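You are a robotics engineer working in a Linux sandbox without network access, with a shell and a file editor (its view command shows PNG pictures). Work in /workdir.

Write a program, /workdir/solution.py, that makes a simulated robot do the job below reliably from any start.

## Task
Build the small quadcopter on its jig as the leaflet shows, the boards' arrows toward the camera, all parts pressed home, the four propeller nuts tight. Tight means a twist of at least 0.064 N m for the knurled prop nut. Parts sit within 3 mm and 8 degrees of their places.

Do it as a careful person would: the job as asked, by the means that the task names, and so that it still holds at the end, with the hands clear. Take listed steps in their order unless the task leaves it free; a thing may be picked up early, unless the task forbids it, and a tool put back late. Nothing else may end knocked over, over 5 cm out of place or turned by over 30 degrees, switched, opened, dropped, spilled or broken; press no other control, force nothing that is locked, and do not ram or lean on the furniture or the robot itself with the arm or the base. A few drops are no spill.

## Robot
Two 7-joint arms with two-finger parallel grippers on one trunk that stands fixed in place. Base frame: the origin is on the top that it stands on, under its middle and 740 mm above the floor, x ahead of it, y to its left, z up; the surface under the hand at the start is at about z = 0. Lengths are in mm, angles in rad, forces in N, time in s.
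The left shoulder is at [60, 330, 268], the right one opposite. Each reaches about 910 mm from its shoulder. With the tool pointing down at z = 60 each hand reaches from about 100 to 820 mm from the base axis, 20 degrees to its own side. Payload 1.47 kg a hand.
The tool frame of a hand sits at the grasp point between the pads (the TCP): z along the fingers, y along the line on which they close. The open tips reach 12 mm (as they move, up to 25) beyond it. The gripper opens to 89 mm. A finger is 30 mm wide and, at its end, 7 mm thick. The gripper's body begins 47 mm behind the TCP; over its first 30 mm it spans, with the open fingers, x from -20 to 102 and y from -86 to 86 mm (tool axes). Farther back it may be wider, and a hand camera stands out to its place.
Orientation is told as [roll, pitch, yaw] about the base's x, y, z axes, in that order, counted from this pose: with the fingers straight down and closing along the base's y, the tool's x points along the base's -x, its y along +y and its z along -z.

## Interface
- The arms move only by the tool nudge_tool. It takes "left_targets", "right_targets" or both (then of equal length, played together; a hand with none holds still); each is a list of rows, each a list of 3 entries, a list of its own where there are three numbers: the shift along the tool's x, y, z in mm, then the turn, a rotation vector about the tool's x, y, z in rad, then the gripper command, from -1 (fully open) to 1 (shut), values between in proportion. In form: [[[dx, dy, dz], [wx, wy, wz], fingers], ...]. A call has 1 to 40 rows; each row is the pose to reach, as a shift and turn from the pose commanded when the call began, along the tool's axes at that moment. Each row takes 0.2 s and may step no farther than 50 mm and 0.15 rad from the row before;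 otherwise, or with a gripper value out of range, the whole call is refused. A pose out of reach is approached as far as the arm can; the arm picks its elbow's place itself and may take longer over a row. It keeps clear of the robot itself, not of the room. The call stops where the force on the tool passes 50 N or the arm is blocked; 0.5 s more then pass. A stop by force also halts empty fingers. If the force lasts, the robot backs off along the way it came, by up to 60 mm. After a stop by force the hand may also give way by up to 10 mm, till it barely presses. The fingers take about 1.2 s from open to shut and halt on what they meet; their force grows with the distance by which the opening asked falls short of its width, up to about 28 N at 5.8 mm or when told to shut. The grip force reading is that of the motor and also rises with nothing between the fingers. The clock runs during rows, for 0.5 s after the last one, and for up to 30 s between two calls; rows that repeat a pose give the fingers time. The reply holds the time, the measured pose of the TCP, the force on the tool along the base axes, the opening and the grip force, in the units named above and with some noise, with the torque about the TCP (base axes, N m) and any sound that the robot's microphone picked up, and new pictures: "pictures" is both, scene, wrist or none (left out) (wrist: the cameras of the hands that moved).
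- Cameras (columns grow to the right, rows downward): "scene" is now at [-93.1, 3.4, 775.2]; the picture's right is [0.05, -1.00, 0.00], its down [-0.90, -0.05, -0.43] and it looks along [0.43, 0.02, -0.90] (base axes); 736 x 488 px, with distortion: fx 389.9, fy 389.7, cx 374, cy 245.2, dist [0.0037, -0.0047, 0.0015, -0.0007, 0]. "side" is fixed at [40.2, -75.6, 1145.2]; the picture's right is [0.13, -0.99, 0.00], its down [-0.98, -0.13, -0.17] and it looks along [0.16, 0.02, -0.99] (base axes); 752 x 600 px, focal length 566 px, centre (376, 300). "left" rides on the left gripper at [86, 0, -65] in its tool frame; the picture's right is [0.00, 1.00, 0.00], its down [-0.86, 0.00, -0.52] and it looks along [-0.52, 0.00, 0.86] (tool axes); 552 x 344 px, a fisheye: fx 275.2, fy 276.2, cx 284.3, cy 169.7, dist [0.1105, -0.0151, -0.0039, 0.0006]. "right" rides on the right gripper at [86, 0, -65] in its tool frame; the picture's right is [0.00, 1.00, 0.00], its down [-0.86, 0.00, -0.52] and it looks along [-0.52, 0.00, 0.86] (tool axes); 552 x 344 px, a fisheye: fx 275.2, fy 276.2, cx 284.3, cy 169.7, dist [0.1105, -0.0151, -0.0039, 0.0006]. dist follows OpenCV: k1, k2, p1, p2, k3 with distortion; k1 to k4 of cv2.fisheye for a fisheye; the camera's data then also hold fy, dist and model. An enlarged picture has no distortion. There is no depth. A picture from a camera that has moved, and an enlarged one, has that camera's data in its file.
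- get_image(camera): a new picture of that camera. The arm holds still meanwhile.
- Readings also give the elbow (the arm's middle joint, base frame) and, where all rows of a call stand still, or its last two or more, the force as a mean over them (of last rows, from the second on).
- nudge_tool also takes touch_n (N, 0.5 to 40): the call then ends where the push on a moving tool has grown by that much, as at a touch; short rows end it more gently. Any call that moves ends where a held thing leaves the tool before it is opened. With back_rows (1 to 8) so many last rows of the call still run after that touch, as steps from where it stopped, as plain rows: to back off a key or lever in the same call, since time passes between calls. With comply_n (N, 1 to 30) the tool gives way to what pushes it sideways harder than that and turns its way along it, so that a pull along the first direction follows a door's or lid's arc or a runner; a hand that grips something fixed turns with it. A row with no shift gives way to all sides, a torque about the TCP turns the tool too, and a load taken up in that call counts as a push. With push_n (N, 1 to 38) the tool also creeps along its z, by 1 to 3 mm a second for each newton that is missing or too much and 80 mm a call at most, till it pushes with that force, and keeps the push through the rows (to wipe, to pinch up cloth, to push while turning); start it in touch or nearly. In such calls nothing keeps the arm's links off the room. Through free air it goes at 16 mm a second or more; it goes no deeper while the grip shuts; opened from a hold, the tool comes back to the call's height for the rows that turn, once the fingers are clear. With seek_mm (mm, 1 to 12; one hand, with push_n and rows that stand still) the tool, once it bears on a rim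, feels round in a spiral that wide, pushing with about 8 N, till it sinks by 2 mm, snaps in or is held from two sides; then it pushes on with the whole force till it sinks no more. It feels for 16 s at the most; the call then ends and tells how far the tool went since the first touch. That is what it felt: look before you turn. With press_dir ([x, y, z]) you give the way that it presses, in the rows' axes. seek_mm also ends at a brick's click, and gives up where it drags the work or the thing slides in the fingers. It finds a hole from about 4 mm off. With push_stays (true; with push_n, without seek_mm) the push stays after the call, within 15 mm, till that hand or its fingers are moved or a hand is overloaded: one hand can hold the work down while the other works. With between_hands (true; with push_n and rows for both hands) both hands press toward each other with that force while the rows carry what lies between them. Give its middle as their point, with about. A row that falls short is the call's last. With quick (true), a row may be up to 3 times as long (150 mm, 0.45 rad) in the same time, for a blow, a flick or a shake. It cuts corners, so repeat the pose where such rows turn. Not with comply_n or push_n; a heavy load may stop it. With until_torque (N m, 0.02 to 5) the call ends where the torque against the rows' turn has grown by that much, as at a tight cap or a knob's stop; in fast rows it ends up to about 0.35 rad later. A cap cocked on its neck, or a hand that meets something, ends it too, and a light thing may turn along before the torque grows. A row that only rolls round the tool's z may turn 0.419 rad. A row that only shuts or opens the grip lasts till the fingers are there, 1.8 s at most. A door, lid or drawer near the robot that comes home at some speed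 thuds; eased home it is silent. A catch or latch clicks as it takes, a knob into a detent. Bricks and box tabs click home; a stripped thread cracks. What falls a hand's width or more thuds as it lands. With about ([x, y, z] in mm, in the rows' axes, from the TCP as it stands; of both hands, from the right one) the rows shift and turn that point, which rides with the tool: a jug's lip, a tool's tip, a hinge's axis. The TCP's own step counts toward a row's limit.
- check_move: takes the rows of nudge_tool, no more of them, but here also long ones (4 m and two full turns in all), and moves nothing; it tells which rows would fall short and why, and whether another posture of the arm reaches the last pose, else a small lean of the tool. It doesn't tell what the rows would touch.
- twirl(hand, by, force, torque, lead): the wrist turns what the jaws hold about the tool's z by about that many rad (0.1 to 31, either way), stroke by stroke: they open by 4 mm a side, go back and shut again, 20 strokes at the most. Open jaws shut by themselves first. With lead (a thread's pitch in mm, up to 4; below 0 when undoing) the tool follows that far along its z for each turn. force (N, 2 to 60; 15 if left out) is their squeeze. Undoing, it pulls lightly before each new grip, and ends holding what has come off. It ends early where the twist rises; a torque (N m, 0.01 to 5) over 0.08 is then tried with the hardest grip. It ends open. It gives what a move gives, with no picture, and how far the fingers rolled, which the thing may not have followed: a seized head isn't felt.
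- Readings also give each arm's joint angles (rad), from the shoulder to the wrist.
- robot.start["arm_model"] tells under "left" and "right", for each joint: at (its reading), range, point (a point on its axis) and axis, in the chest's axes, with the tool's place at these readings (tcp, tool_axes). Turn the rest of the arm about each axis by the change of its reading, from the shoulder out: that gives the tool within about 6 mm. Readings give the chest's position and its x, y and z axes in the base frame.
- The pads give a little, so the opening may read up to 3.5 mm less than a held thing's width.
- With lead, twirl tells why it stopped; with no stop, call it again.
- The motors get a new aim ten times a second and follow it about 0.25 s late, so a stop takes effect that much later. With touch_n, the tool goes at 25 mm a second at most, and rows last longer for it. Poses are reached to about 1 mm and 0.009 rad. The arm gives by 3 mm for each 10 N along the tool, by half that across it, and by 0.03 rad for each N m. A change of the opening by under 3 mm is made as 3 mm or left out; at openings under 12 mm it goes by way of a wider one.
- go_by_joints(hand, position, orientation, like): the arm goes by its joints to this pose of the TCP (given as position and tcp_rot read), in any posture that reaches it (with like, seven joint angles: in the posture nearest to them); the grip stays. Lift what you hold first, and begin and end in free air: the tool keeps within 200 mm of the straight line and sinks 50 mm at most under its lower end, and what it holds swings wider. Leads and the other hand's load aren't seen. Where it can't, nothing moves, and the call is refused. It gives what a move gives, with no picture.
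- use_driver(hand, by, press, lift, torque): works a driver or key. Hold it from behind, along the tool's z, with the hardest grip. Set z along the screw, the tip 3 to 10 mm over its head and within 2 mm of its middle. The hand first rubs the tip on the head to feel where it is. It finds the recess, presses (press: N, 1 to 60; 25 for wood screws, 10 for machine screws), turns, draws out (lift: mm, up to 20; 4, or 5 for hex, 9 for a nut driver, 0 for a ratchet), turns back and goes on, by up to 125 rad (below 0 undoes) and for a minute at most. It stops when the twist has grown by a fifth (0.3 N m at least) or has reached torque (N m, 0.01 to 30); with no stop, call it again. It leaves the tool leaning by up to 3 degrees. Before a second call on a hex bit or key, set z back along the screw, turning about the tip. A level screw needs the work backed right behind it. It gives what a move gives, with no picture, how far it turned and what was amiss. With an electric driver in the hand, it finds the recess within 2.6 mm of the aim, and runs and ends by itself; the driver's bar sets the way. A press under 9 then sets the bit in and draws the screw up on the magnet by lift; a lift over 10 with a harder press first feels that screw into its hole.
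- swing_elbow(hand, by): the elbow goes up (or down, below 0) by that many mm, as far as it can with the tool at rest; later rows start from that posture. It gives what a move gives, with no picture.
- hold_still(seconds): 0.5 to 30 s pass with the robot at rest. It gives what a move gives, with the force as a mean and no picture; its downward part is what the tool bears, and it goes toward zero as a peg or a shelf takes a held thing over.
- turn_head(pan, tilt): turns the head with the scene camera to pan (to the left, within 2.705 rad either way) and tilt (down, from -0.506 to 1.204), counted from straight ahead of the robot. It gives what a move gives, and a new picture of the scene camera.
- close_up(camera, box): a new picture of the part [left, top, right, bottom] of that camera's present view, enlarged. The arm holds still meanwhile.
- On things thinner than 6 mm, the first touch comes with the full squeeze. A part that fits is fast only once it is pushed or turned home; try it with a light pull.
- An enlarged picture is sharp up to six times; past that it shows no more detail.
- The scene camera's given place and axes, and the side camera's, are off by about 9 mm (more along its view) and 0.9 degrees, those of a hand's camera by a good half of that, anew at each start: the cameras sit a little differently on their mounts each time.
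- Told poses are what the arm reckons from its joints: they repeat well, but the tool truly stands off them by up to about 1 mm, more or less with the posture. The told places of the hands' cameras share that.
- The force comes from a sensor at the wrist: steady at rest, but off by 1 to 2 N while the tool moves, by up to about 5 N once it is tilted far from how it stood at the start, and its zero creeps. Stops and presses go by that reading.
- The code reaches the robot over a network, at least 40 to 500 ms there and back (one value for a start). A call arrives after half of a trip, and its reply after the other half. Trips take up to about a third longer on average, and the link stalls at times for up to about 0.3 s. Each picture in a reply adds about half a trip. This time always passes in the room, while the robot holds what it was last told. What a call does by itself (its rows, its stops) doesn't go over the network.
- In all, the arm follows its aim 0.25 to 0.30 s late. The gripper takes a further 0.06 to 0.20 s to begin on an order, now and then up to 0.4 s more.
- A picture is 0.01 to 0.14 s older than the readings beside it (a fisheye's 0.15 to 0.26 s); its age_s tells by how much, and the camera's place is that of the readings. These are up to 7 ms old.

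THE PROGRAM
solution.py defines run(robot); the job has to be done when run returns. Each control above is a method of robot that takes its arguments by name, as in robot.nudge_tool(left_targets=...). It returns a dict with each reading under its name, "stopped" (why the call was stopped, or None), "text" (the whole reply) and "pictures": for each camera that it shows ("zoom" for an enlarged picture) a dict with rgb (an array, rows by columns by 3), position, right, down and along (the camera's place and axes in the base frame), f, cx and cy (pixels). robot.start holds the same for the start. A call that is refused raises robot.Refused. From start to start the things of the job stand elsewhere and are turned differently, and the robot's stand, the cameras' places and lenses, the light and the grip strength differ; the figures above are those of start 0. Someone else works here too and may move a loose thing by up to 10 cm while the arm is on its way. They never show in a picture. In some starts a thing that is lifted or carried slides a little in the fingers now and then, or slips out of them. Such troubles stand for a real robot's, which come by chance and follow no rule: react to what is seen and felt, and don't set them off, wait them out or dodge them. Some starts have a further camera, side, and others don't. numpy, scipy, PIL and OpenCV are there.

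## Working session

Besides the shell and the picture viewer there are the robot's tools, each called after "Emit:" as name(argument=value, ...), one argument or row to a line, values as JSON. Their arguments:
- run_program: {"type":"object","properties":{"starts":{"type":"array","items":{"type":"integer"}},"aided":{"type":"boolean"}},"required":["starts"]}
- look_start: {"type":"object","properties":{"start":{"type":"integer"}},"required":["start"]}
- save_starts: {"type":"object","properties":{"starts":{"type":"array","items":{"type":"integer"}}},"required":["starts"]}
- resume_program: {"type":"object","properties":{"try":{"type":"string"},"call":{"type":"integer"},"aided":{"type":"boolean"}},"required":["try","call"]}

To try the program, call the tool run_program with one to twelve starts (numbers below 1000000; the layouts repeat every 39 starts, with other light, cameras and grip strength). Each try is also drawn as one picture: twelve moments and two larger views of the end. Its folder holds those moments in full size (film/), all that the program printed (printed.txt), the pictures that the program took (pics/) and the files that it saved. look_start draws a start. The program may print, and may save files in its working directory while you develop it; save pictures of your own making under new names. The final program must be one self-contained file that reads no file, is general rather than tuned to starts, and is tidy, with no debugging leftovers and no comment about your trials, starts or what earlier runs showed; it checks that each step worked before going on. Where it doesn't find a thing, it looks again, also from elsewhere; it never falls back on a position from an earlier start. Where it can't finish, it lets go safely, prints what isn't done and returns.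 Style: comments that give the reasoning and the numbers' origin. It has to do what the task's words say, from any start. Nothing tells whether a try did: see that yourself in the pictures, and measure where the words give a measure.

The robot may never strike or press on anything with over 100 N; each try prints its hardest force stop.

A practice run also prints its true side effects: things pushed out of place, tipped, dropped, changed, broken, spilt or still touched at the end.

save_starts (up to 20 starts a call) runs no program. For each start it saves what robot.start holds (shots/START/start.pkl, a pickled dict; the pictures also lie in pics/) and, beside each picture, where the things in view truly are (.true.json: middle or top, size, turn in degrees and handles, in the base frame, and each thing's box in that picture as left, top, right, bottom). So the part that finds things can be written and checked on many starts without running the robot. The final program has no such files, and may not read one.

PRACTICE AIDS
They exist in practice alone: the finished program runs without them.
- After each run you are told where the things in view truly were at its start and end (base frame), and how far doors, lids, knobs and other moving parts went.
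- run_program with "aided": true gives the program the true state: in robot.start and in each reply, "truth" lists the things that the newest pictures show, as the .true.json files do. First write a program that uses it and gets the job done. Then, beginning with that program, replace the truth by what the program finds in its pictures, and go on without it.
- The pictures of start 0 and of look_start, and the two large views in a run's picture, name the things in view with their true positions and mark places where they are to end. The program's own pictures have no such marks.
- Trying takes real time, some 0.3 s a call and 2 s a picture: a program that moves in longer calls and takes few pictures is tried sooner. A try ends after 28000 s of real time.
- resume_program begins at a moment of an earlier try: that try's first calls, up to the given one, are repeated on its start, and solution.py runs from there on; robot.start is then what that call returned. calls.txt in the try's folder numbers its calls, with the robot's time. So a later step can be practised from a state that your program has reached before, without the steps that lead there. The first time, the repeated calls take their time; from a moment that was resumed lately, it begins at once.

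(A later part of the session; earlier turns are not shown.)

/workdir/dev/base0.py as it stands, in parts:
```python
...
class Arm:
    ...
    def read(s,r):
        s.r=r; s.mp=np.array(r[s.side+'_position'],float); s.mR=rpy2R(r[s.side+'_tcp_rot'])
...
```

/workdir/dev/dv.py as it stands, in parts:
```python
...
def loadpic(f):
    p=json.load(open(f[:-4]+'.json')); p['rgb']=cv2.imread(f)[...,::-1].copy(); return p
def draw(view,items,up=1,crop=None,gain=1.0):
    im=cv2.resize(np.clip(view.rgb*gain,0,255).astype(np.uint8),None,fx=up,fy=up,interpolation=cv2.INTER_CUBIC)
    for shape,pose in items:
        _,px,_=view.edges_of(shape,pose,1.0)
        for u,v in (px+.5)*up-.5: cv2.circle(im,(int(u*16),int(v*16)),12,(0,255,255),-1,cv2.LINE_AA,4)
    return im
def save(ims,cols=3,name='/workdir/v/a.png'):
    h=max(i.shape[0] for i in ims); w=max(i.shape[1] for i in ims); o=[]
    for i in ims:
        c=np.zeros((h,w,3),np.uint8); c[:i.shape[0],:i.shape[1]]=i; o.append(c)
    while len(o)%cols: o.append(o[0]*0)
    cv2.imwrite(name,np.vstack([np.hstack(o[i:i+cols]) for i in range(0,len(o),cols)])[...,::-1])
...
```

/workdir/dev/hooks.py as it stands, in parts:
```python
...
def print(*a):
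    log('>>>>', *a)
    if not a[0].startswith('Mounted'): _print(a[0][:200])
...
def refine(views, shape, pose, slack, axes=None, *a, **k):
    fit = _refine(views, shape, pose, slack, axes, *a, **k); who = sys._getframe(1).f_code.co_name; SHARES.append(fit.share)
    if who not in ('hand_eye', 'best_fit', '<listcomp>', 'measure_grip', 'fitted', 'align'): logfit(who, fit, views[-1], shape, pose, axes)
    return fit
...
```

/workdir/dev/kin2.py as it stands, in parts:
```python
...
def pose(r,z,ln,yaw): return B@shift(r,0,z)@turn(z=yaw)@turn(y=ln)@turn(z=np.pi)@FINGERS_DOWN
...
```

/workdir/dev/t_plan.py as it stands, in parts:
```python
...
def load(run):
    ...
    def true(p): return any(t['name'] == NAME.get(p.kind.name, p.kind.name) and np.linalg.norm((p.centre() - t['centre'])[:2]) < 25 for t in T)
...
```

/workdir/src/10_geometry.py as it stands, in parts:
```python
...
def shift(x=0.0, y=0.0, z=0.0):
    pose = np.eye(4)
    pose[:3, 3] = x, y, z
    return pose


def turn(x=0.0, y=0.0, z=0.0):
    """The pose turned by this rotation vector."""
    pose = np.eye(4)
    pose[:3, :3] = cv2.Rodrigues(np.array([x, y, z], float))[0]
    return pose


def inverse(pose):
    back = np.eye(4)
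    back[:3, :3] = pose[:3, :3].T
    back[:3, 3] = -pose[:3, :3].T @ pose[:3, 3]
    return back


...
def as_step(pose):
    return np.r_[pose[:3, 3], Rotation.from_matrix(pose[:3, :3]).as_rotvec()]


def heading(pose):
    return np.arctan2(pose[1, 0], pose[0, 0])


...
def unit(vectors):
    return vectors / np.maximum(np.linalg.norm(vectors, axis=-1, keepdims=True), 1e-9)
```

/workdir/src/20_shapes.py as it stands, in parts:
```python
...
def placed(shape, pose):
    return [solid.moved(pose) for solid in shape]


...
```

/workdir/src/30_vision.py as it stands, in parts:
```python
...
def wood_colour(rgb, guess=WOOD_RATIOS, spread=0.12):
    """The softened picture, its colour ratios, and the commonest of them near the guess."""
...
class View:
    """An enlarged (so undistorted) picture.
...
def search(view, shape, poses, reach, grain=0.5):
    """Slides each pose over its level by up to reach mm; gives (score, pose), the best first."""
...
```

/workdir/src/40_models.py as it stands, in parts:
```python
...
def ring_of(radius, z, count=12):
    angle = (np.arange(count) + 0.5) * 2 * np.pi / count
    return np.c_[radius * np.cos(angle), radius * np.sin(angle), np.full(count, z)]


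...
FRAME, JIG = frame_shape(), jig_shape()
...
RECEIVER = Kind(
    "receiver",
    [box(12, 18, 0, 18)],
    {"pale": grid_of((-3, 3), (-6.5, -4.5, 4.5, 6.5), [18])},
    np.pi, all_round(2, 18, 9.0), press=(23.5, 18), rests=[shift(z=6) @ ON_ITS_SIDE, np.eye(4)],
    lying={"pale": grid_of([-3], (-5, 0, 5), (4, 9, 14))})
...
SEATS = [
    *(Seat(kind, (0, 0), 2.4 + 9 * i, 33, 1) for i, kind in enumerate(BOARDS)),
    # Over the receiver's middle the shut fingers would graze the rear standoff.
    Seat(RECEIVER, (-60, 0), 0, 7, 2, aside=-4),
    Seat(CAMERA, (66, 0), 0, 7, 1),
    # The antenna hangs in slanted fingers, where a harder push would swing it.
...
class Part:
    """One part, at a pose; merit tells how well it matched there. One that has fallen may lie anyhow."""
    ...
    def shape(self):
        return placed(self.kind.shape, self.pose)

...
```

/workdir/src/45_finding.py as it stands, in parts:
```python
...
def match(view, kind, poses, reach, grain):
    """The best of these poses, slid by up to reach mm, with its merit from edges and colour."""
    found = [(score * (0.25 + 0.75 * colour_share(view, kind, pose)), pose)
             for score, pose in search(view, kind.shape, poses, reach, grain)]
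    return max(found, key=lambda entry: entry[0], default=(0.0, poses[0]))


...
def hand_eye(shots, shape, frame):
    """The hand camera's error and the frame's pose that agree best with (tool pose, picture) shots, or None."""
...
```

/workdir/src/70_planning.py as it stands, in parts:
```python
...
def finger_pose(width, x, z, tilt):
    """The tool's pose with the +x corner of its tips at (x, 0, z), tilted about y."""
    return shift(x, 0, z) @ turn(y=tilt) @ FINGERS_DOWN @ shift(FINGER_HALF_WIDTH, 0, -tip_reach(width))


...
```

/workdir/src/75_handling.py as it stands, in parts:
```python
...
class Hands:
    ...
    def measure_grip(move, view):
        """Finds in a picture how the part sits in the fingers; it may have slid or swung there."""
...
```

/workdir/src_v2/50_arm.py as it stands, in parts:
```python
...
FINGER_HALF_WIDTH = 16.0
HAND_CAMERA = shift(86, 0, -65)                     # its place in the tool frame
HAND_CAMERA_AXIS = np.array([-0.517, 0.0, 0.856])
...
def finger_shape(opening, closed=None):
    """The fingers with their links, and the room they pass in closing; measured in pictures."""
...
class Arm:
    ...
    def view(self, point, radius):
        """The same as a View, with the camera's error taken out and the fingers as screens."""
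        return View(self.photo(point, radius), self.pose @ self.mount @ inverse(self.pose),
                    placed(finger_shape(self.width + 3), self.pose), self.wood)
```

View /workdir/v/m3.png

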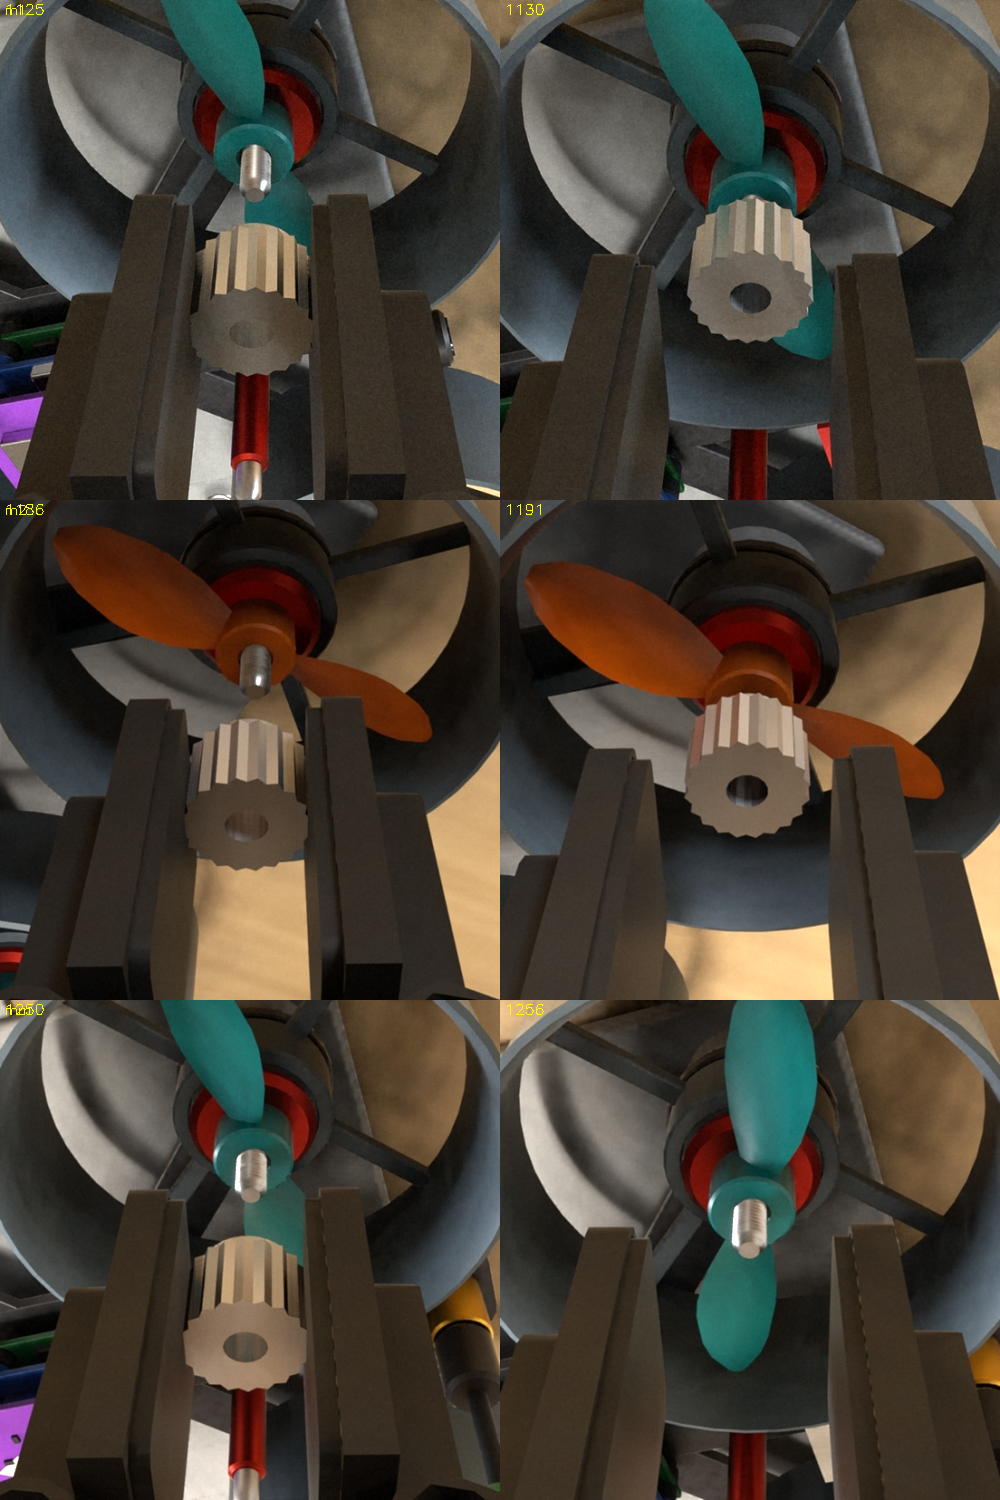

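```bash
cd /workdir && python3 - <<'E'
import glob,re,numpy as np,collections
np.set_printoptions(precision=1,suppress=True,linewidth=200)
rows=collections.defaultdict(list)
for f in sorted(glob.glob('runs/02[6-9]_start*/log.txt')+glob.glob('runs/032_start*/log.txt')):
    L=open(f).read().split('\n'); kind=None; first=False
    for i,l in enumerate(L):
        if '==== step' in l: kind=l.split('==== step')[1].split()[1]
        if 'next_move' in l: seat=' seat ' in l; first=True
        if 'fit measure_grip' in l and seat:
            m=re.search(r'measure_grip ([\d.]+) \[([^\]]*)\]',l); v=[float(x) for x in m.group(2).split()]
            t=[x for x in L[i+1:i+6] if 'touch' in x and 'off' in x][:1]
            fail=any('did not go' in x for x in L[i+1:i+6])
            h=float(re.search(r'off \[([^\]]*)\]',t[0]).group(1).split()[2])-2-.7*float(t[0].split('touch ')[1].split()[0]) if t else np.nan
            rows[kind].append((f.split('/')[1][4:],l.split()[0],float(m.group(1)),v,fail,h,first)); first=False
for k,r in rows.items():
    v=np.array([x[3] for x in r if x[6]]); print(k,len(v),'x pct',np.percentile(v[:,0],[0,5,25,50,75,95,100]),'z',np.percentile(v[:,2],[0,5,50,95,100]))
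    for x in r:
        if x[4] or abs(x[3][0]-x[3][2])>1.6 and k in('nut','receiver','camera'): print('    ',x[0],x[1],x[2],np.array(x[3]),'FAIL' if x[4] else 'ok',round(x[5],1))
E
```

```text
speed 22 x pct [-2.  -1.6 -0.8 -0.2 -0.   0.5  0.9] z [-1.4 -0.6  0.3  4.3  5.4]
     start73 [37 0.92 [ 0.  -0.3  0.1  0.   0.1  0.1] FAIL 28.8
     start73 [41 0.91 [ 0.3 -0.1  0.1  0.  -0.1 -0.1] FAIL 29.7
     start76 [71 0.77 [ 0.5 -0.6 -1.4  0.  -0.2 -0.2] FAIL 28.7
     start76 [75 0.73 [ 0.4 -0.7 -0.7 -0.  -0.3 -0.2] FAIL 25.6
flight 22 x pct [-1.4 -1.4 -1.  -0.4 -0.1  0.9  1. ] z [-0.1 -0.   0.6  1.7  2.4]
video 22 x pct [-1.6 -1.6 -1.2 -0.9 -0.3  0.1  0.6] z [0.1 0.1 0.5 1.7 4.9]
     start58 [129 0.83 [-1.6 -0.4  1.7 -0.1 -0.7  0.1] FAIL 10.4
     start58 [133 0.8 [ 0.1 -0.3 -0.1 -0.  -0.   0.1] FAIL 10.7
receiver 21 x pct [-1.9 -1.6 -1.3 -0.6 -0.3  0.1  0.8] z [-0.3 -0.1  0.5  1.6  2. ]
     start61 [314 0.89 [-1.5 -0.9  0.5 -0.1 -0.5  0. ] ok 0.6
     start68 [665 0.76 [-0.9 -0.4  0.8 -0.1 -0.7  0. ] FAIL 3.8
     start68 [669 0.85 [-0.3 -0.4  0.4 -0.  -0.3 -0. ] FAIL 5.8
     start68 [673 0.84 [ 0.1  0.3  0.  -0.  -0.1  0. ] FAIL 3.0
     start68 [677 0.8 [-0.2  0.1  0.2 -0.1 -0.   0. ] FAIL 5.5
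     start68 [681 0.79 [-0.1 -0.1  0.1 -0.  -0.1 -0. ] FAIL 5.5
     start58 [218 0.83 [-1.9 -0.1  2.  -0.  -0.1  0.1] ok 2.6
     start105 [189 0.81 [-1.4 -0.2  1.6  0.  -0.1 -0. ] FAIL 4.0
     start105 [193 0.74 [-0.1 -0.3  0.4  0.  -0.4 -0. ] FAIL 6.5
     start82 [622 0.84 [-0.9 -0.3  0.4  0.1 -0.7  0. ] FAIL 5.1
     start82 [626 0.84 [-0.8  0.   0.4  0.1 -0.6  0. ] FAIL 5.9
     start86 [202 0.83 [-1.6  0.1  0.8  0.1 -0.6 -0.1] ok 1.3
     start94 [192 0.81 [-1.3  0.6  0.4  0.1 -0.6  0. ] ok -0.2
     start96 [219 0.79 [-1.3  0.1  0.5 -0.1 -0.6  0. ] ok 0.5
camera 21 x pct [-1.8 -0.9 -0.3  0.2  0.5  0.7  1. ] z [-0.9 -0.8  0.1  0.6  1.6]
     start106 [402 0.79 [ 0.7  0.6 -0.8  0.3 -0.1  0.2] FAIL 5.1
     start106 [406 0.73 [-0.5  0.2  0.1 -0.3 -0.3 -0. ] FAIL 7.2
guard 84 x pct [-0.8 -0.5 -0.2  0.1  0.3  0.9  1.7] z [-0.8 -0.6  0.   0.5  1.5]
teal 42 x pct [-2.4 -1.4 -0.7 -0.3 -0.   0.5  0.9] z [-0.2 -0.1  0.2  2.   2.3]
     start86 [461 0.85 [-0.9 -0.3  0.  -0.  -0.   0. ] FAIL 17.6
     start86 [521 0.77 [ 0.1 -0.2  0.2 -0.  -0.  -0. ] FAIL 17.0
orange 41 x pct [-3.8 -2.3 -0.9 -0.2  0.1  0.6  1.2] z [-1.8 -0.1  0.1  2.1  2.4]
     start65 [568 0.86 [-0.2 -0.3  0.  -0.1 -0.1 -0. ] FAIL 15.6
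     start65 [572 0.79 [ 0.1  0.1  0.1 -0.  -0.  -0. ] FAIL 15.7
     start65 [620 0.99 [-3.8 -0.2  1.9  0.  -0.4 -0. ] FAIL 15.6
     start65 [624 0.97 [ 0.8  0.   0.   0.  -0.3 -0. ] FAIL 15.3
     start105 [500 0.91 [ 0.7  0.4  0.2 -0.1  0.1  0. ] FAIL 16.2
     start105 [504 0.8 [ 0.4  0.3  0.6 -0.   0.   0. ] FAIL 16.7
     start105 [508 0.95 [-1.4  0.1  2.1  0.  -0.2  0. ] FAIL 16.7
     start74 [631 0.92 [-0.1  0.4 -0.1  0.1  0.   0. ] FAIL 16.1
     start86 [487 0.84 [-1.  -0.4  0.  -0.  -0.  -0. ] FAIL 17.7
     start86 [491 0.84 [-0.7 -0.3  0.  -0.  -0.1 -0. ] FAIL 17.2
     start86 [495 0.82 [-0.7 -0.2  0.1 -0.  -0.1 -0. ] FAIL 18.4
     start86 [547 0.86 [-0.1 -0.5  0.3 -0.   0.1 -0. ] FAIL 18.5
     start86 [551 0.86 [-0.3 -0.5  0.2 -0.  -0.  -0. ] FAIL 17.0
     start86 [555 0.86 [-0.1 -0.1  0.3 -0.  -0.  -0. ] FAIL 17.0
nut 80 x pct [-1.2 -0.9 -0.5 -0.1  0.2  0.6  1. ] z [-1.6 -0.6 -0.1  0.2  0.5]
deck 20 x pct [-0.9 -0.5 -0.3 -0.   0.3  0.5  0.5] z [-0.9 -0.7 -0.3  0.2  0.2]
battery 21 x pct [-2.3 -1.4 -0.6 -0.2  0.1  0.6  0.7] z [-0.7 -0.6  0.   0.7  1.6]
     start65 [1006 0.76 [ 0.4  1.2 -0.1 -0.1 -0.2  0. ] FAIL 8.4
     start65 [1010 0.74 [ 0.   0.2  0.1 -0.1 -0.  -0.1] FAIL 9.2
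     start65 [1023 0.75 [-1.3  0.1 -0.8  0.  -0.7  0.5] FAIL 10.0
     start65 [1027 0.79 [ 0.7  0.6 -0.2  0.   0.2  0.1] FAIL 10.1
     start77 [861 0.73 [-0.2 -0.6  0.1 -0.1 -0.1 -0. ] FAIL 6.5
     start77 [865 0.77 [-0.4 -0.4  0.1 -0.1 -0.2 -0. ] FAIL 5.9
     start77 [869 0.73 [-0.5 -0.4 -0.1 -0.1 -0.2 -0. ] FAIL 6.6
     start96 [914 0.84 [ 0.6 -0.2 -0.3  0.  -0.2  0.1] FAIL 6.7
     start96 [918 0.84 [ 0.6  0.1 -0.   0.  -0.2  0.1] FAIL 6.1
```

```bash
cd /workdir && cat src/55_room.py; for n in 1967 1971 2085; do cat runs/034_start80/pics/${n}_zoom.json; echo; done; grep -n "^def measure" -B2 -A40 src/45_finding.py; grep -n "^def overlap" -A10 src/*.py
```

```text
# ---------------------------------------------------------------------------------------------
# What stands where, and how near a hand would come to it.
# ---------------------------------------------------------------------------------------------

# In a close view true parts match with 0.5 to 0.9, from the head with 0.4 and more.
# Chance likenesses seldom reach 0.45.
LEAST_MERIT, FAIR_MERIT, SURE_MERIT = 0.3, 0.42, 0.55
TALLEST_LOOSE = 32          # a guard
TALLEST_NEAR = 90           # the boxes by the leaflet and the finished quadcopter

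# The workplace round the jig, x toward the robot and y to its right. The table's edge lies 395 mm
# before the jig and the wall as far behind it. The neighbouring places begin 450 mm to its left
# and 570 mm to its right, and their charts, 260 mm tall, a little farther out.
WORKPLACE = np.array([[-320, -460], [390, 560]])
BOUNDS = [box(200, 4000, 0, 2000, (-480, 0)), box(500, 1000, 0, 275, (-200, -1045)),
          box(400, 1000, 0, 275, (-300, 1085))]
# The cardboard boxes on either side of the leaflet, to within 15 mm. They look too like the table to be seen.
BOXES = [box(140, 132, 0, 80, (-296, -343)), box(120, 190, 0, 90, (-312, 410))]
# The right neighbour's tray of leads, with a row of plugs at each end.
BOXES += [box(235, 165, 0, 12, (-18, 530)), box(30, 150, 0, 50, (-120, 535)), box(30, 150, 0, 50, (85, 535))]


class Room:
    """The jig's surroundings, from the frame's pose, the head's view and the places of the arms' bases."""

    def __init__(self, frame, view, bases):
        self.frame, self.bases = frame, bases
        self.table = frame @ shift(z=-FRAME_HEIGHT) @ turn(z=np.pi * (frame[0, 0] > 0))
        leaflet = find_leaflet(view, self.table)
        self.loose = []                     # Parts on the table
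        self.mounted = []                   # Parts on the frame, in the frame's own axes
        self.rack = {}                      # solids under the propellers that were seen on pegs
        self.leaflet = placed(LEAFLET, leaflet)
        # The head's post: pedestal, neck, bracket and pole. Each arm's flange, column and plugs.
        self.plinths = [cylinder(102, 0, 62), cylinder(66, 62, 94), box(194, 50, 93, 120, (-21, 0)),
                        cylinder(72, 90, 128, (-84, 0)), rod((0, 0, 120), (-140, 0, 650), 32)]
        for x, y, _ in bases:
            self.plinths += [cylinder(128, 0, 10, (x, y)), cylinder(100, 0, 160, (x, y)), box(60, 60, 0, 55, (x - 75, y))]
        # Above the columns the shoulders swing.
        self.robot = list(self.plinths)
        for x, y, _ in bases:
            self.robot += [cylinder(130, 150, 200, (x, y)), cylinder(200, 200, 340, (x, y))]
        # The leaflet is only known from afar, so it counts as 3 mm nearer.
        self.tall = placed(LEAFLET, leaflet @ shift(3)) + self.robot + placed(BOUNDS + BOXES, self.table)
        self.footprints = self.plinths + placed(BOXES, self.table) + placed([box(200, 400, 0, 9, (-115, 0))], leaflet)
        self.fixed_cloud = cloud_of(FRAME + JIG)
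        self.overviews, self.last_sight = [], None

    def add(self, part):
        self.loose.append(part)
        if part.is_on_peg() and part.merit > 0.5:
            self.rack[tuple(np.rint(part.pose[:2, 3] / 25))] = cylinder(92, 0, 8.5, part.pose[:2, 3])

    def remove(self, part):
        self.loose.remove(part)
        if part.is_on_peg():
            self.rack[tuple(part.pose[:2, 3])] = cylinder(8, 0, 28, part.pose[:2, 3])

    def assembly(self):
        """The frame with what is mounted, in its own axes."""
        return FRAME + [solid for part in self.mounted for solid in part.shape()]

    def on_table(self, points, or_jig=False):
        """Which points lie where a part of the kit could."""
        local = carry(inverse(self.table), points)[:, :2]
        inside = np.all((local > WORKPLACE[0]) & (local < WORKPLACE[1]), axis=1)
        solids = self.footprints + ([] if or_jig else placed(JIG[:1], self.frame))
        return inside & (np.min([solid.distance(points * [1, 1, 0] + [0, 0, 4]) for solid in solids], axis=0) > 5)

    def table_points(self, pitch):
        points = carry(self.table, grid_of(*(np.arange(*span, pitch) for span in WORKPLACE.T), [0]))
        return points[self.on_table(points)]

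    def needed(self, kind):
        return sum(seat.kind is kind for seat in SEATS) - sum(part.kind is kind for part in self.mounted)

    def wanting(self):
        """The kinds of which fewer have been seen for sure than are still needed."""
        return [kind for kind in KINDS
                if sum(part.kind is kind and part.merit > SURE_MERIT for part in self.loose) < self.needed(kind)]

    def likely(self):
        """The loose parts, without the doubtful sightings that exceed the number still needed."""
        return [part for part in self.loose if part.merit > SURE_MERIT or self.needed(part.kind) > sum(
            other.kind is part.kind and other.merit > part.merit for other in self.loose)]

    def cloud(self, without=()):
        """Points on all low things."""
        clouds = [carry(self.frame, cloud) for cloud in [self.fixed_cloud] + [p.cloud() for p in self.mounted]]
        clouds += [part.cloud() for part in self.likely() if part not in without]
        return np.vstack(clouds + [cloud_of([solid], 5) for solid in self.rack.values()])

    def cloud_near(self, point, without=()):
        """Those that a hand at this point could meet."""
        points = self.cloud(without)
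        apart = np.hypot(*(points - point)[:, :2].T)
        # The hand widens upward, so tall things count from farther off. Beyond that only
        # the camera of a tilted hand comes low, for which every fifth point will do.
        return np.vstack([points[apart < 70 + 2.5 * points[:, 2]], points[apart < 190][::5]])

    def look_alikes(self, kind):
        """Points on what is known and shares a colour with this kind. Plain colours show on everything."""
        hues = set(kind.lying) & set(HUES)
        clouds = [cloud_of(FRAME)] if hues <= {"red"} else []
        clouds += [part.cloud() for part in self.mounted if not hues or hues & set(part.kind.colours)]
        return np.vstack([carry(self.frame, cloud) for cloud in clouds] + [np.zeros((0, 3))] + [
            part.cloud() for part in self.likely()
            if part.merit > SURE_MERIT and (not hues or hues & set(part.kind.colours))])

    def masked(self, view):
        """Where a view shows the quadcopter, its jig, the leaflet or the robot."""
        return view.covered(placed(self.assembly() + JIG, self.frame) + self.leaflet + self.plinths + view.screens, 1)

    def hidden(self, points, eye, screens=()):
        """Which points something tall hides from eye."""
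        return np.any([solid.hides(points, eye) for solid in [*self.tall, *screens]], axis=0)

    @staticmethod
    def bare(view):
        return cv2.morphologyEx(view.tint("wood").astype(np.uint8), cv2.MORPH_CLOSE, np.ones((5, 5))) > 0

    def known(self, view):
        """Where a view shows bare table, the rack or a loose part that has been found."""
        solids = [solid for part in self.likely() for solid in part.shape()]
        return self.bare(view) | view.covered(solids + list(self.rack.values()), 3)

    def sight(self, view):
        """A view with the masks of where it shows nothing unknown, and where it is blocked."""
        fixed = view.covered(placed(self.assembly() + JIG, self.frame) + self.leaflet, 3)
        return view, self.known(view) | fixed, view.covered(view.screens, 2)

    def seen_free(self, points):
        """Which points a camera has looked through. For low ones the newest sight decides."""
        free = np.zeros(len(points), bool)
        for view, clear, _ in self.overviews:
            free |= view.lookup(clear, points)
        if self.last_sight:
            view, clear, hidden = self.last_sight
            free &= ~view.lookup(~hidden, points) | (points[:, 2] > TALLEST_LOOSE)
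            free |= view.lookup(clear & ~hidden, points)
        return free

    def gap_to_tall(self, points):
        return min(solid.distance(points).min() for solid in self.tall)

    def clearance(self, points):
        """How far these points of a hand and its load are from all that they could meet in passing."""
        return min(points[:, 2].min() - TALLEST_NEAR + 5, self.gap_to_tall(points))

    def risk(self, tool, opening, closed, cloud):
        """What it costs to have the hand at this pose among the points of cloud; inf: it would hit."""
        solids, points = hand_model(opening, closed)
        points, near = carry(tool, points), np.inf
        # The robot keeps its fingertips about 85 mm off the axes of the arms' bases.
        tips = carry(tool, grid_of([0], (-opening / 2 - 3, opening / 2 + 3), [tip_reach(opening)]))
        leeway = min(np.hypot(*(tips - base)[:, :2].T).min() for base in self.bases) - 83
        if leeway < 0 or points[:, 2].min() < 0:
            return np.inf
        cloud = carry(inverse(tool), cloud)
        for solid in solids:
            close = cloud[np.abs(cloud[:, 2] - solid.pose[2, 3]) < np.linalg.norm(solid.half) + 10]
            near = min(near, solid.distance(close).min(initial=np.inf))
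            if near < 0.6:
                return np.inf
        far = self.gap_to_tall(points)
        if far < 2:
            return np.inf
        unseen = ~self.seen_free(points[points[:, 2] < TALLEST_NEAR])
        return 10 * np.exp(-np.array([near / 2.5, far / 15, leeway / 8])).sum() + 0.25 * unseen.sum()


{"position": [735.8, 314.8, 199.8], "right": [0.7095, -0.7047, 0.001], "down": [-0.6044, -0.6077, 0.5152], "along": [-0.3624, -0.3661, -0.8571], "f": 640.8, "cx": 291.5, "cy": 82.5, "age_s": 0.229}
{"position": [341.7, -215.1, 200.0], "right": [0.7088, -0.7054, 0.0016], "down": [-0.6043, -0.606, 0.5174], "along": [-0.364, -0.3676, -0.8558], "f": 641.5, "cx": 290.4, "cy": 82.2, "age_s": 0.231}
{"position": [266.8, -273.8, 60.7], "right": [0.768, -0.6405, -0.0017], "down": [-0.2335, -0.2823, 0.9304], "along": [-0.5965, -0.7142, -0.3664], "f": 2059.2, "cx": 355.4, "cy": 422.1, "age_s": 0.254}
233-
234-
235:def measure(part, views):
236-    """Refines a loose part's pose from close views. Tells whether it is known well enough now."""
237-    kind, view = part.kind, views[-1]
238-    if part.fallen:
239-        if len(views) < 3:
240-            return False
241-        fit = fallen_pose(part, views)
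242-        # Chance likenesses stay under 0.46. True parts reach 0.67 and more, the hub of a propeller 0.58.
243-        if fit.share < (0.5 if kind in PROPELLERS else 0.58):
244-            return False
245-        part.pose = along_blades(view, kind, fit.pose) if kind in PROPELLERS else fit.pose
246-        if kind in BOARDS and not part.is_lying():
247-            part.pose = part.pose @ max((arrow_turn(view, part.pose) for view in views), key=lambda entry: entry[0])[1]
248-        return True
249-    if kind is ANTENNA:
250-        # It may lie with an end on something; two views tell its height and slope.
251-        head = kind.colours["green"].mean(0)
252-        level = shift(*carry(part.pose, head)) @ turn(z=np.arctan2(part.pose[1, 2], part.pose[0, 2]))
253-        fits = []
254-        for rest in kind.rests:
255-            start = level @ shift(*-carry(rest, head)[:2], -level[2, 3]) @ rest
256-            pose = locate(view, kind, swivelled(kind, start, np.arange(-3, 4) * 0.07), 10)[1]
257-            fits.append(refine(views, kind.shape, pose, (0.5, 3, 3, 0.05, 0.08, 0.001) * np.array([6, 1, 1, 1, 1, 1]),
258-                               pose @ shift(z=33), reaches=(3, 2, 1.5, 1, 0.6, 0.4)))
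259-        fit = max(fits, key=lambda fit: fit.share)
260-        part.pose = fit.pose
261-        return len(views) > 1 and fit.share > 0.5
262-    poses = swivelled(kind, part.pose, np.arange(-2, 3) * 2.5 / kind.radius)
263-    if kind is RECEIVER:
264-        # From afar, a standing one looks much like a lying one.
265-        poses += [shift(*part.centre()[:2]) @ turn(z=angle) @ kind.grounded(rest)
266-                  for rest in kind.rests for angle in headings(kind, rest, 2.0)]
267-    pose = locate(view, kind, poses, 4)[1]
268-    fit = refine([view], kind.shape, pose, (2, 2, 0.3, 0.003, 0.003, 0.05 if kind.period else 0.001))
269-    part.pose = fit.pose
270-    if fit.share < (0.55 if colour_share(view, kind, fit.pose) > 0.3 else 0.75):
271-        return False
272-    if kind in PROPELLERS:
273-        part.pose = along_blades(view, kind, along_blades(view, kind, part.pose))
274-    if kind in BOARDS:
275-        part.pose = part.pose @ arrow_turn(view, part.pose)[1]
src/45_finding.py:165:def overlap(first, second):
src/45_finding.py-166-    """Whether two sightings claim the same spot. Only the antenna or a fallen part may lie on another kind."""
src/45_finding.py-167-    apart = np.linalg.norm(first.centre() - second.centre())
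src/45_finding.py-168-    on_top = first.kind is not second.kind and any(part.kind is ANTENNA or part.fallen for part in (first, second))
src/45_finding.py-169-    if on_top or apart > first.kind.radius + second.kind.radius:
src/45_finding.py-170-        return False
src/45_finding.py-171-    if first.kind is second.kind and apart < 0.7 * first.kind.radius:
src/45_finding.py-172-        return True
src/45_finding.py-173-    for one, other in ((first, second), (second, first)):
src/45_finding.py-174-        footprint = cv2.convexHull(other.cloud()[:, :2].astype(np.float32))
src/45_finding.py-175-        if cv2.pointPolygonTest(footprint, tuple(one.centre()[:2]), True) > -4:
```

```bash
cd /workdir && python3 - <<'E'
import glob,re
out=[]
for f in sorted(glob.glob('runs/02[1-9]_start*/log.txt')+glob.glob('runs/03[0-2]_start*/log.txt')):
    S=[(int(re.match(r'\[\d+ (\d+)s',l).group(1)),l.split('====')[1].strip()) for l in open(f) if '====' in l]
    for (a,n),(b,m) in zip(S,S[1:]): out.append((b-a,f.split('/')[1],n[:30],m[:6]))
for o in sorted(out)[-14:]: print(o)
E
grep -h "stopped on its way up\|did not get through" runs/03[24]_start*/printed.txt runs/029*/printed.txt | sort | uniq -c; python3 -c "
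import cv2,numpy as np
a=cv2.imread('runs/034_start80/film/11_4965s.png'); print(a.shape); cv2.imwrite('v/m1.png',cv2.resize(np.clip(a*1.3,0,255).astype(np.uint8),None,fx=1.6,fy=1.6))"
```

```text
(314, '032_start82', 'step 3 receiver at x -60, y 0 ', 'step 4')
(317, '031_start2', 'step 2 video board at x 0, y 0', 'end')
(344, '029_start106', 'step 9 guard at x -60, y 66 of', 'step 1')
(375, '029_start69', 'step 13 orange propeller at x ', 'end')
(375, '031_start4', 'step 2 video board at x 0, y 0', 'end')
(414, '026_start68', 'step 3 receiver at x -60, y 0 ', 'step 4')
(438, '026_start68', 'step 0 speed control board at ', 'step 1')
(451, '031_start2', 'step 0 speed control board at ', 'step 1')
(472, '024_start75', 'step 5 antenna at x -88, y 0 o', 'end')
(499, '031_start2', 'step 1 flight control board at', 'step 2')
(555, '021_start102', 'step 3 receiver at x -60, y 0 ', 'step 4')
(579, '024_start75', 'step 3 receiver at x -60, y 0 ', 'step 4')
(619, '029_start114', 'step 3 receiver at x -60, y 0 ', 'end')
(628, '029_start168', 'step 0 speed control board at ', 'end')
      1     raise Trouble(f"the {arm.side} hand did not get through")
      1 <run_path>.Trouble: the right hand did not get through
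      1 Stopping, since the left hand did not get through. Not done: nut at x -60, y 66 of the frame; deck at x 0, y 0 of the frame; battery at x 0, y 0 of the frame.
      1 The hand is not parked, since the left hand did not get through.
     10 Trying anew: the left hand did not get through.
      2 Trying anew: the left hand was stopped on its way up.
      7 Trying anew: the right hand did not get through.
      7 Trying another view: the left hand did not get through.
     17 Trying another view: the right hand did not get through.
(400, 640, 3)
```

View /workdir/v/m1.png

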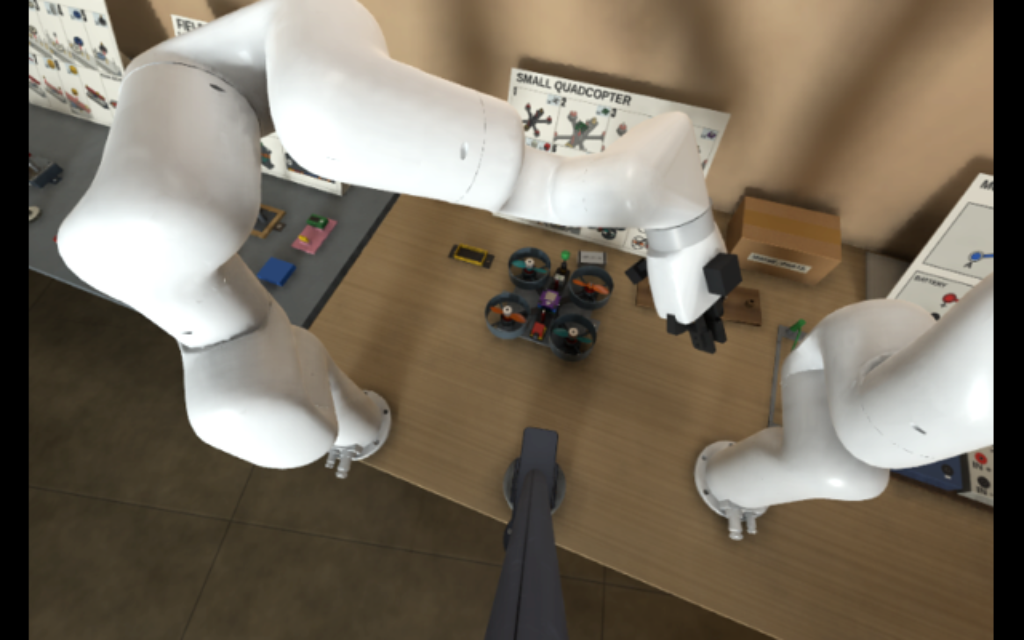

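```bash
cd /workdir && export OMP_NUM_THREADS=1 OPENBLAS_NUM_THREADS=1; cat > t_tmp.py <<'E'
exec(open('/workdir/dev/dv.py').read())
P='/workdir/runs/034_start107/pics/'
V={n:View(loadpic(P+f'{n}_zoom.png')) for n in (352,356,360,365,369,373,405,409,414)}
ref=V[414]; x=unit(-ref.pose[:3,2]*[1,1,0]); y=np.cross([0,0,1],x)
for n,v in V.items(): d=v.eye-ref.eye; print(n,round(d@x,2),round(d@y,2),round(d[2],2), np.round(as_step(inverse(ref.pose)@v.pose)[3:]*57.3,2))
print(ref.eye)
E
python3 t_tmp.py
```

```text
352 -0.36 -1.11 1.1 [-0.61  0.32 -0.25]
356 -3.61 0.5 1.1 [0.15 0.15 0.04]
360 -2.01 0.25 1.5 [0.15 0.16 0.05]
365 -2.24 0.81 4.0 [0.15 0.15 0.04]
369 -3.52 0.11 0.9 [ 0.    0.1  -0.02]
373 -1.26 0.12 1.1 [-0.01  0.1   0.01]
405 -0.05 -1.55 0.7 [-0.52  0.24 -0.34]
409 -1.35 0.51 0.6 [-0.38  0.1   0.1 ]
414 0.0 0.0 0.0 [0. 0. 0.]
[318.  119.2 140.7]
```

```bash
cd /workdir && export OMP_NUM_THREADS=1 OPENBLAS_NUM_THREADS=1; cat > t_tmp.py <<'E'
exec(open('/workdir/dev/dv.py').read())
P='/workdir/runs/034_start107/pics/'
pics=sorted(int(os.path.basename(f).split('_')[0]) for f in glob.glob(P+'*zoom.png'))
print(pics[:40])
E
python3 t_tmp.py; grep -n "^def hand_eye" -A42 src/45_finding.py; ls shots | head -50 | tr '\n' ' '; python3 -c "
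import json
for s in (29,68):
    try:
        t=json.load(open(f'/workdir/shots/{s}/pics/000_scene.true.json')); print([ (x['name'],x.get('centre') or x.get('middle')) for x in t if 'frame' in x['name'] or 'jig' in x['name']])
    except Exception as e: print(e)"
```

```text
[10, 11, 12, 13, 14, 15, 16, 17, 18, 19, 23, 26, 28, 31, 41, 43, 46, 49, 55, 56, 94, 105, 121, 122, 128, 137, 143, 148, 149, 177, 186, 195, 196, 198, 204, 212, 218, 223, 224, 225]
282:def hand_eye(shots, shape, frame):
283-    """The hand camera's error and the frame's pose that agree best with (tool pose, picture) shots, or None."""
284-    def mount(error):
285-        return HAND_CAMERA @ as_pose(error) @ inverse(HAND_CAMERA)
286-
287-    def mismatch(unknowns):
288-        pose = as_pose([*unknowns[6:9], 0, 0, unknowns[9]])
289-        # The camera is told to within about 8 mm and 0.01 rad; the table is the base's level.
290-        terms = [unknowns[:6] / [8, 8, 8, 0.01, 0.01, 0.01], [(unknowns[8] - FRAME_HEIGHT) / 0.2]]
291-        for tool, in_camera, weights in sights:
292-            seen = tool @ mount(unknowns[:6]) @ in_camera
293-            terms.append(weights @ np.r_[(seen - pose)[:3, 3], as_step(seen @ inverse(pose))[3:]])
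294-        return np.concatenate(terms)
295-
296-    unknowns = np.r_[np.zeros(6), frame[:2, 3], FRAME_HEIGHT, heading(frame)]
297-    for attempt in range(4):
298-        frame, sights = as_pose([*unknowns[6:9], 0, 0, unknowns[9]]), []
299-        for tool, picture in shots:
300-            camera = tool @ mount(unknowns[:6])
301-            view = View(picture, camera @ inverse(tool))
302-            start = frame if attempt else home_in(view, shape, frame, 60, 30)[1]
303-            fit = refine([view], shape, start, (4, 4, 4, 0.02, 0.02, 0.03), reaches=(2, 1.5, 1, 0.7, 0.5, 0.5))
304-            if fit.share > 0.45:
305-                # The arm's own pose is good to about 0.4 mm and 0.002 rad.
306-                spread = np.linalg.inv(fit.info + 1e-6 * np.eye(6)) + np.diag([0.4] * 3 + [0.002] * 3) ** 2
307-                sights.append((tool, inverse(camera) @ fit.pose, np.linalg.inv(np.linalg.cholesky(spread))))
308-        unknowns = least_squares(mismatch, unknowns, loss="soft_l1", f_scale=2.0).x
309-    if len(sights) < 3:
310-        return None
311-    frame, error = as_pose([*unknowns[6:9], 0, 0, unknowns[9]]), mount(unknowns[:6])
312-    # These close views also tell the frame's front from its rear.
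313-    views = [View(picture, tool @ error @ inverse(tool)) for tool, picture in shots]
314-    return error, max(frame, frame @ turn(z=np.pi),
315-                      key=lambda pose: sum(search(view, shape, [pose], 1)[0][0] for view in views))
316-
317-
0 1 10 11 12 13 14 15 16 17 18 19 2 20 21 22 23 24 25 26 27 28 29 3 30 31 32 33 34 35 36 37 38 4 5 6 7 8 9 93 string indices must be integers, not 'str'
[Errno 2] No such file or directory: '/workdir/shots/68/pics/000_scene.true.json'
```

```bash
cd /workdir && grep -h hand_eye runs/026_start68/log.txt; export OMP_NUM_THREADS=1 OPENBLAS_NUM_THREADS=1; cat > dev/replay.py <<'E'
exec(open('/workdir/dev/dv.py').read())
CAM=np.eye(4); CAM[:3,0]=[0,1,0]; CAM[:3,2]=HAND_CAMERA_AXIS/np.linalg.norm(HAND_CAMERA_AXIS); CAM[:3,1]=np.cross(CAM[:3,2],CAM[:3,0]); CAM[:3,3]=[86,0,-65]
def shot(run,n):
    p=loadpic(f'/workdir/runs/{run}/pics/{n:03d}_zoom.png'); return View(p).pose@inverse(CAM),p
def calib(run,ns,frame):
    shots=[shot(run,n) for n in ns]; r=hand_eye(shots,FRAME,frame)
    return r+(np.median([wood_colour(p['rgb'])[2] for _,p in shots],axis=0),)
E
cat > t_tmp.py <<'E'
exec(open('/workdir/dev/replay.py').read())
run='034_start107'
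for n in (23,26,28,31,41,43,46,49,352): print(n,shot(run,n)[0][:3,3],shot(run,n)[0][:3,2])
E
python3 t_tmp.py
```

```text
[21 32s 49r] hand_eye (array([-3.41, -3.12,  0.75, -0.5 , -0.04,  0.05]), array([344.29, 113.86,  21.4 ]), np.float64(167.28)) (5r)
[268 397s 452r] hand_eye (array([-1.61, -7.01,  1.43, -0.23, -0.45,  0.12]), array([345.07, 113.15,  21.4 ]), np.float64(167.19)) (5r)
23 [357.   128.84 159.71] [-0. -0. -1.]
26 [312.92  74.2  159.39] [ 0. -0. -1.]
28 [358.14 129.01 159.59] [-0. -0. -1.]
31 [313.54  75.52 159.09] [-0.  0. -1.]
41 [316.3  130.25 158.49] [-0.  0. -1.]
43 [376.29  95.23 159.32] [-0. -0. -1.]
46 [314.38 134.26 159.02] [ 0. -0. -1.]
49 [372.48  94.44 158.79] [-0.  0. -1.]
352 [402.67 101.65  76.92] [ 0. -0. -1.]
```

```bash
cd /workdir && export OMP_NUM_THREADS=1 OPENBLAS_NUM_THREADS=1; cat > t_tmp.py <<'E'
exec(open('/workdir/dev/replay.py').read())
run='034_start107'
frame0=shift(345,113,21.4)@turn(z=np.radians(167.2))
C=[calib(run,ns,frame0) for ns in ((23,26,28,31),(41,43,46,49))]
for c in C: print(as_step(inverse(HAND_CAMERA)@c[0]@HAND_CAMERA),c[1][:3,3],heading(c[1])*57.3)
pickle.dump(C,open('/tmp/c107.pkl','wb'))
seat=SEATS[3]; shape=FRAME+[s for st in SEATS[:3] for s in Part(st.kind,st.poses[0]).shape()]
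ims=[]
for ci,(mount,frame,wood) in enumerate(C):
  for n in (352,356,360,365,369,373,405,409)[:8 if ci==CI else 1] if (CI:=int(sys.argv[1]))>=0 else ():
    tool,pic=shot(run,n); view=View(pic,tool@mount@inverse(tool),placed(finger_shape(17+3),tool),wood)
    goal=frame@seat.poses[0]
    if goal[:3,0]@tool[:3,0]<0: goal=goal@turn(z=np.pi)
    taken=turn(z=np.pi)@finger_pose(18,FINGER_HALF_WIDTH,9,0)
    if (goal@taken)[:3,0]@tool[:3,0]<0: taken=turn(z=np.pi)@taken
    class A: pose=tool
    class M: arm=A; width=18; kind=RECEIVER
    M.taken=M.grip=taken
    Hands.measure_grip(M,view); held=tool@inverse(M.grip); exp=tool@inverse(taken)
    sh=refine([view],RECEIVER.shape,held,[.001]*6,reaches=(.4,)).share
    view.screens+=placed(RECEIVER.shape,held)
    starts=[shift(*a)@frame for a in ((0,0,0),*ring_of(1.2,0,4))]+[p for _,p in search(view,shape,[frame],3,.3)]
    fits=[refine([view],shape,frame,(1,1,.4,.001,.001,.002),shift(*goal[:3,3]),s,reaches=(1,.6,.4,.4)) for s in starts]
    old=refine([view],shape,frame,(1,1,.4,.001,.001,.002),shift(*goal[:3,3]))
    loc=lambda v: tool[:3,:3].T@v
    print(ci,n,'grip',round(sh,2),loc((held-exp)[:3,3]),' seat',' '.join(f"{f.share:.2f}{np.round(loc((f.pose@seat.poses[0]-goal)[:3,3])[:2],1)}" for f in [old]+fits))
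    if ci==CI: ims.append(draw(View(pic,tool@mount@inverse(tool),placed(finger_shape(20),tool),wood),[(RECEIVER.shape,held)],gain=1.5)); ims.append(draw(view,[(shape,max(fits,key=lambda f:f.share).pose)],gain=1.5))
save(ims[:4]+ims[12:16],4)
E
python3 t_tmp.py 1
```

```text
[ -5.27 -10.17  -1.75   0.     0.    -0.01] [344.27 113.82  21.4 ] 167.58590697624203
[-6.3  -0.34 -5.3   0.   -0.   -0.  ] [344.96 113.3   21.4 ] 167.68465243677275
0 352 grip 0.53 [ 0.32  0.3  -0.  ]  seat 0.48[-0.8 -0. ] 0.40[-0.2  0. ] 0.39[-0.8  1.1] 0.26[0.8 0.9] 0.62[ 0.7 -1.1] 0.83[-0.8 -1. ] 0.86[-0.7 -1. ]
1 352 grip 0.53 [-4.13  2.05 -0.  ]  seat 0.11[ 0.1 -0.5] 0.07[ 0.1 -0.2] 0.20[-0.5  1.4] 0.08[0.9 1. ] 0.14[ 0.5 -1. ] 0.11[-0.8 -0.7] 0.22[0.2 1.6]
1 356 grip 0.58 [-4.34  2.01 -0.  ]  seat 0.14[-0.4  0.1] 0.14[-0.4  0.1] 0.24[-0.5  1.3] 0.17[0.9 1.1] 0.16[ 0.5 -1. ] 0.12[-1.1 -0.9] 0.25[-0.4  1.3]
1 360 grip 0.57 [-4.3   2.04 -0.  ]  seat 0.16[-0.2 -0.6] 0.11[-0.1  0.2] 0.09[-0.7  1.3] 0.12[0.7 0.6] 0.15[ 0.7 -0.9] 0.16[-1.1 -0.7] 0.21[ 0.9 -1.6]
1 365 grip 0.58 [-4.24  2.04 -0.  ]  seat 0.12[-0.9  0.2] 0.10[-0.3  0.1] 0.30[-1.   1.3] 0.20[0.9 1.1] 0.16[ 0.9 -1.2] 0.16[-1.  -0.9] 0.30[-1.1  1.4]
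1 369 grip 0.59 [-4.29  2.03 -0.  ]  seat 0.13[-0.6  0.4] 0.11[-0.5  0.2] 0.27[-0.7  1.2] 0.16[0.9 1. ] 0.15[ 0.5 -1.1] 0.13[-0.9 -0.9] 0.20[-0.7 -1.8]
1 373 grip 0.54 [-4.32  2.04 -0.  ]  seat 0.12[ 0.1 -0.1] 0.12[ 0.1 -0.1] 0.22[-0.8  1.4] 0.11[1.  0.7] 0.14[ 0.3 -1.1] 0.13[-0.9 -0.9] 0.25[-0.9  1.5]
1 405 grip 0.15 [0. 0. 0.]  seat 0.10[ 0.5 -0.4] 0.09[ 0.5 -0.3] 0.19[-0.3  1.5] 0.05[1.  0.8] 0.10[ 0.6 -1.1] 0.09[-1.  -0.6] 0.15[2.2 2.1]
1 409 grip 0.47 [-4.71  1.95 -0.02]  seat 0.14[ 0.2 -0.3] 0.11[ 0.2 -0.2] 0.23[-0.7  1.5] 0.09[1.2 0.7] 0.16[ 0.4 -0.9] 0.16[-1.1 -0.8] 0.19[ 0.1 -1.5]
```

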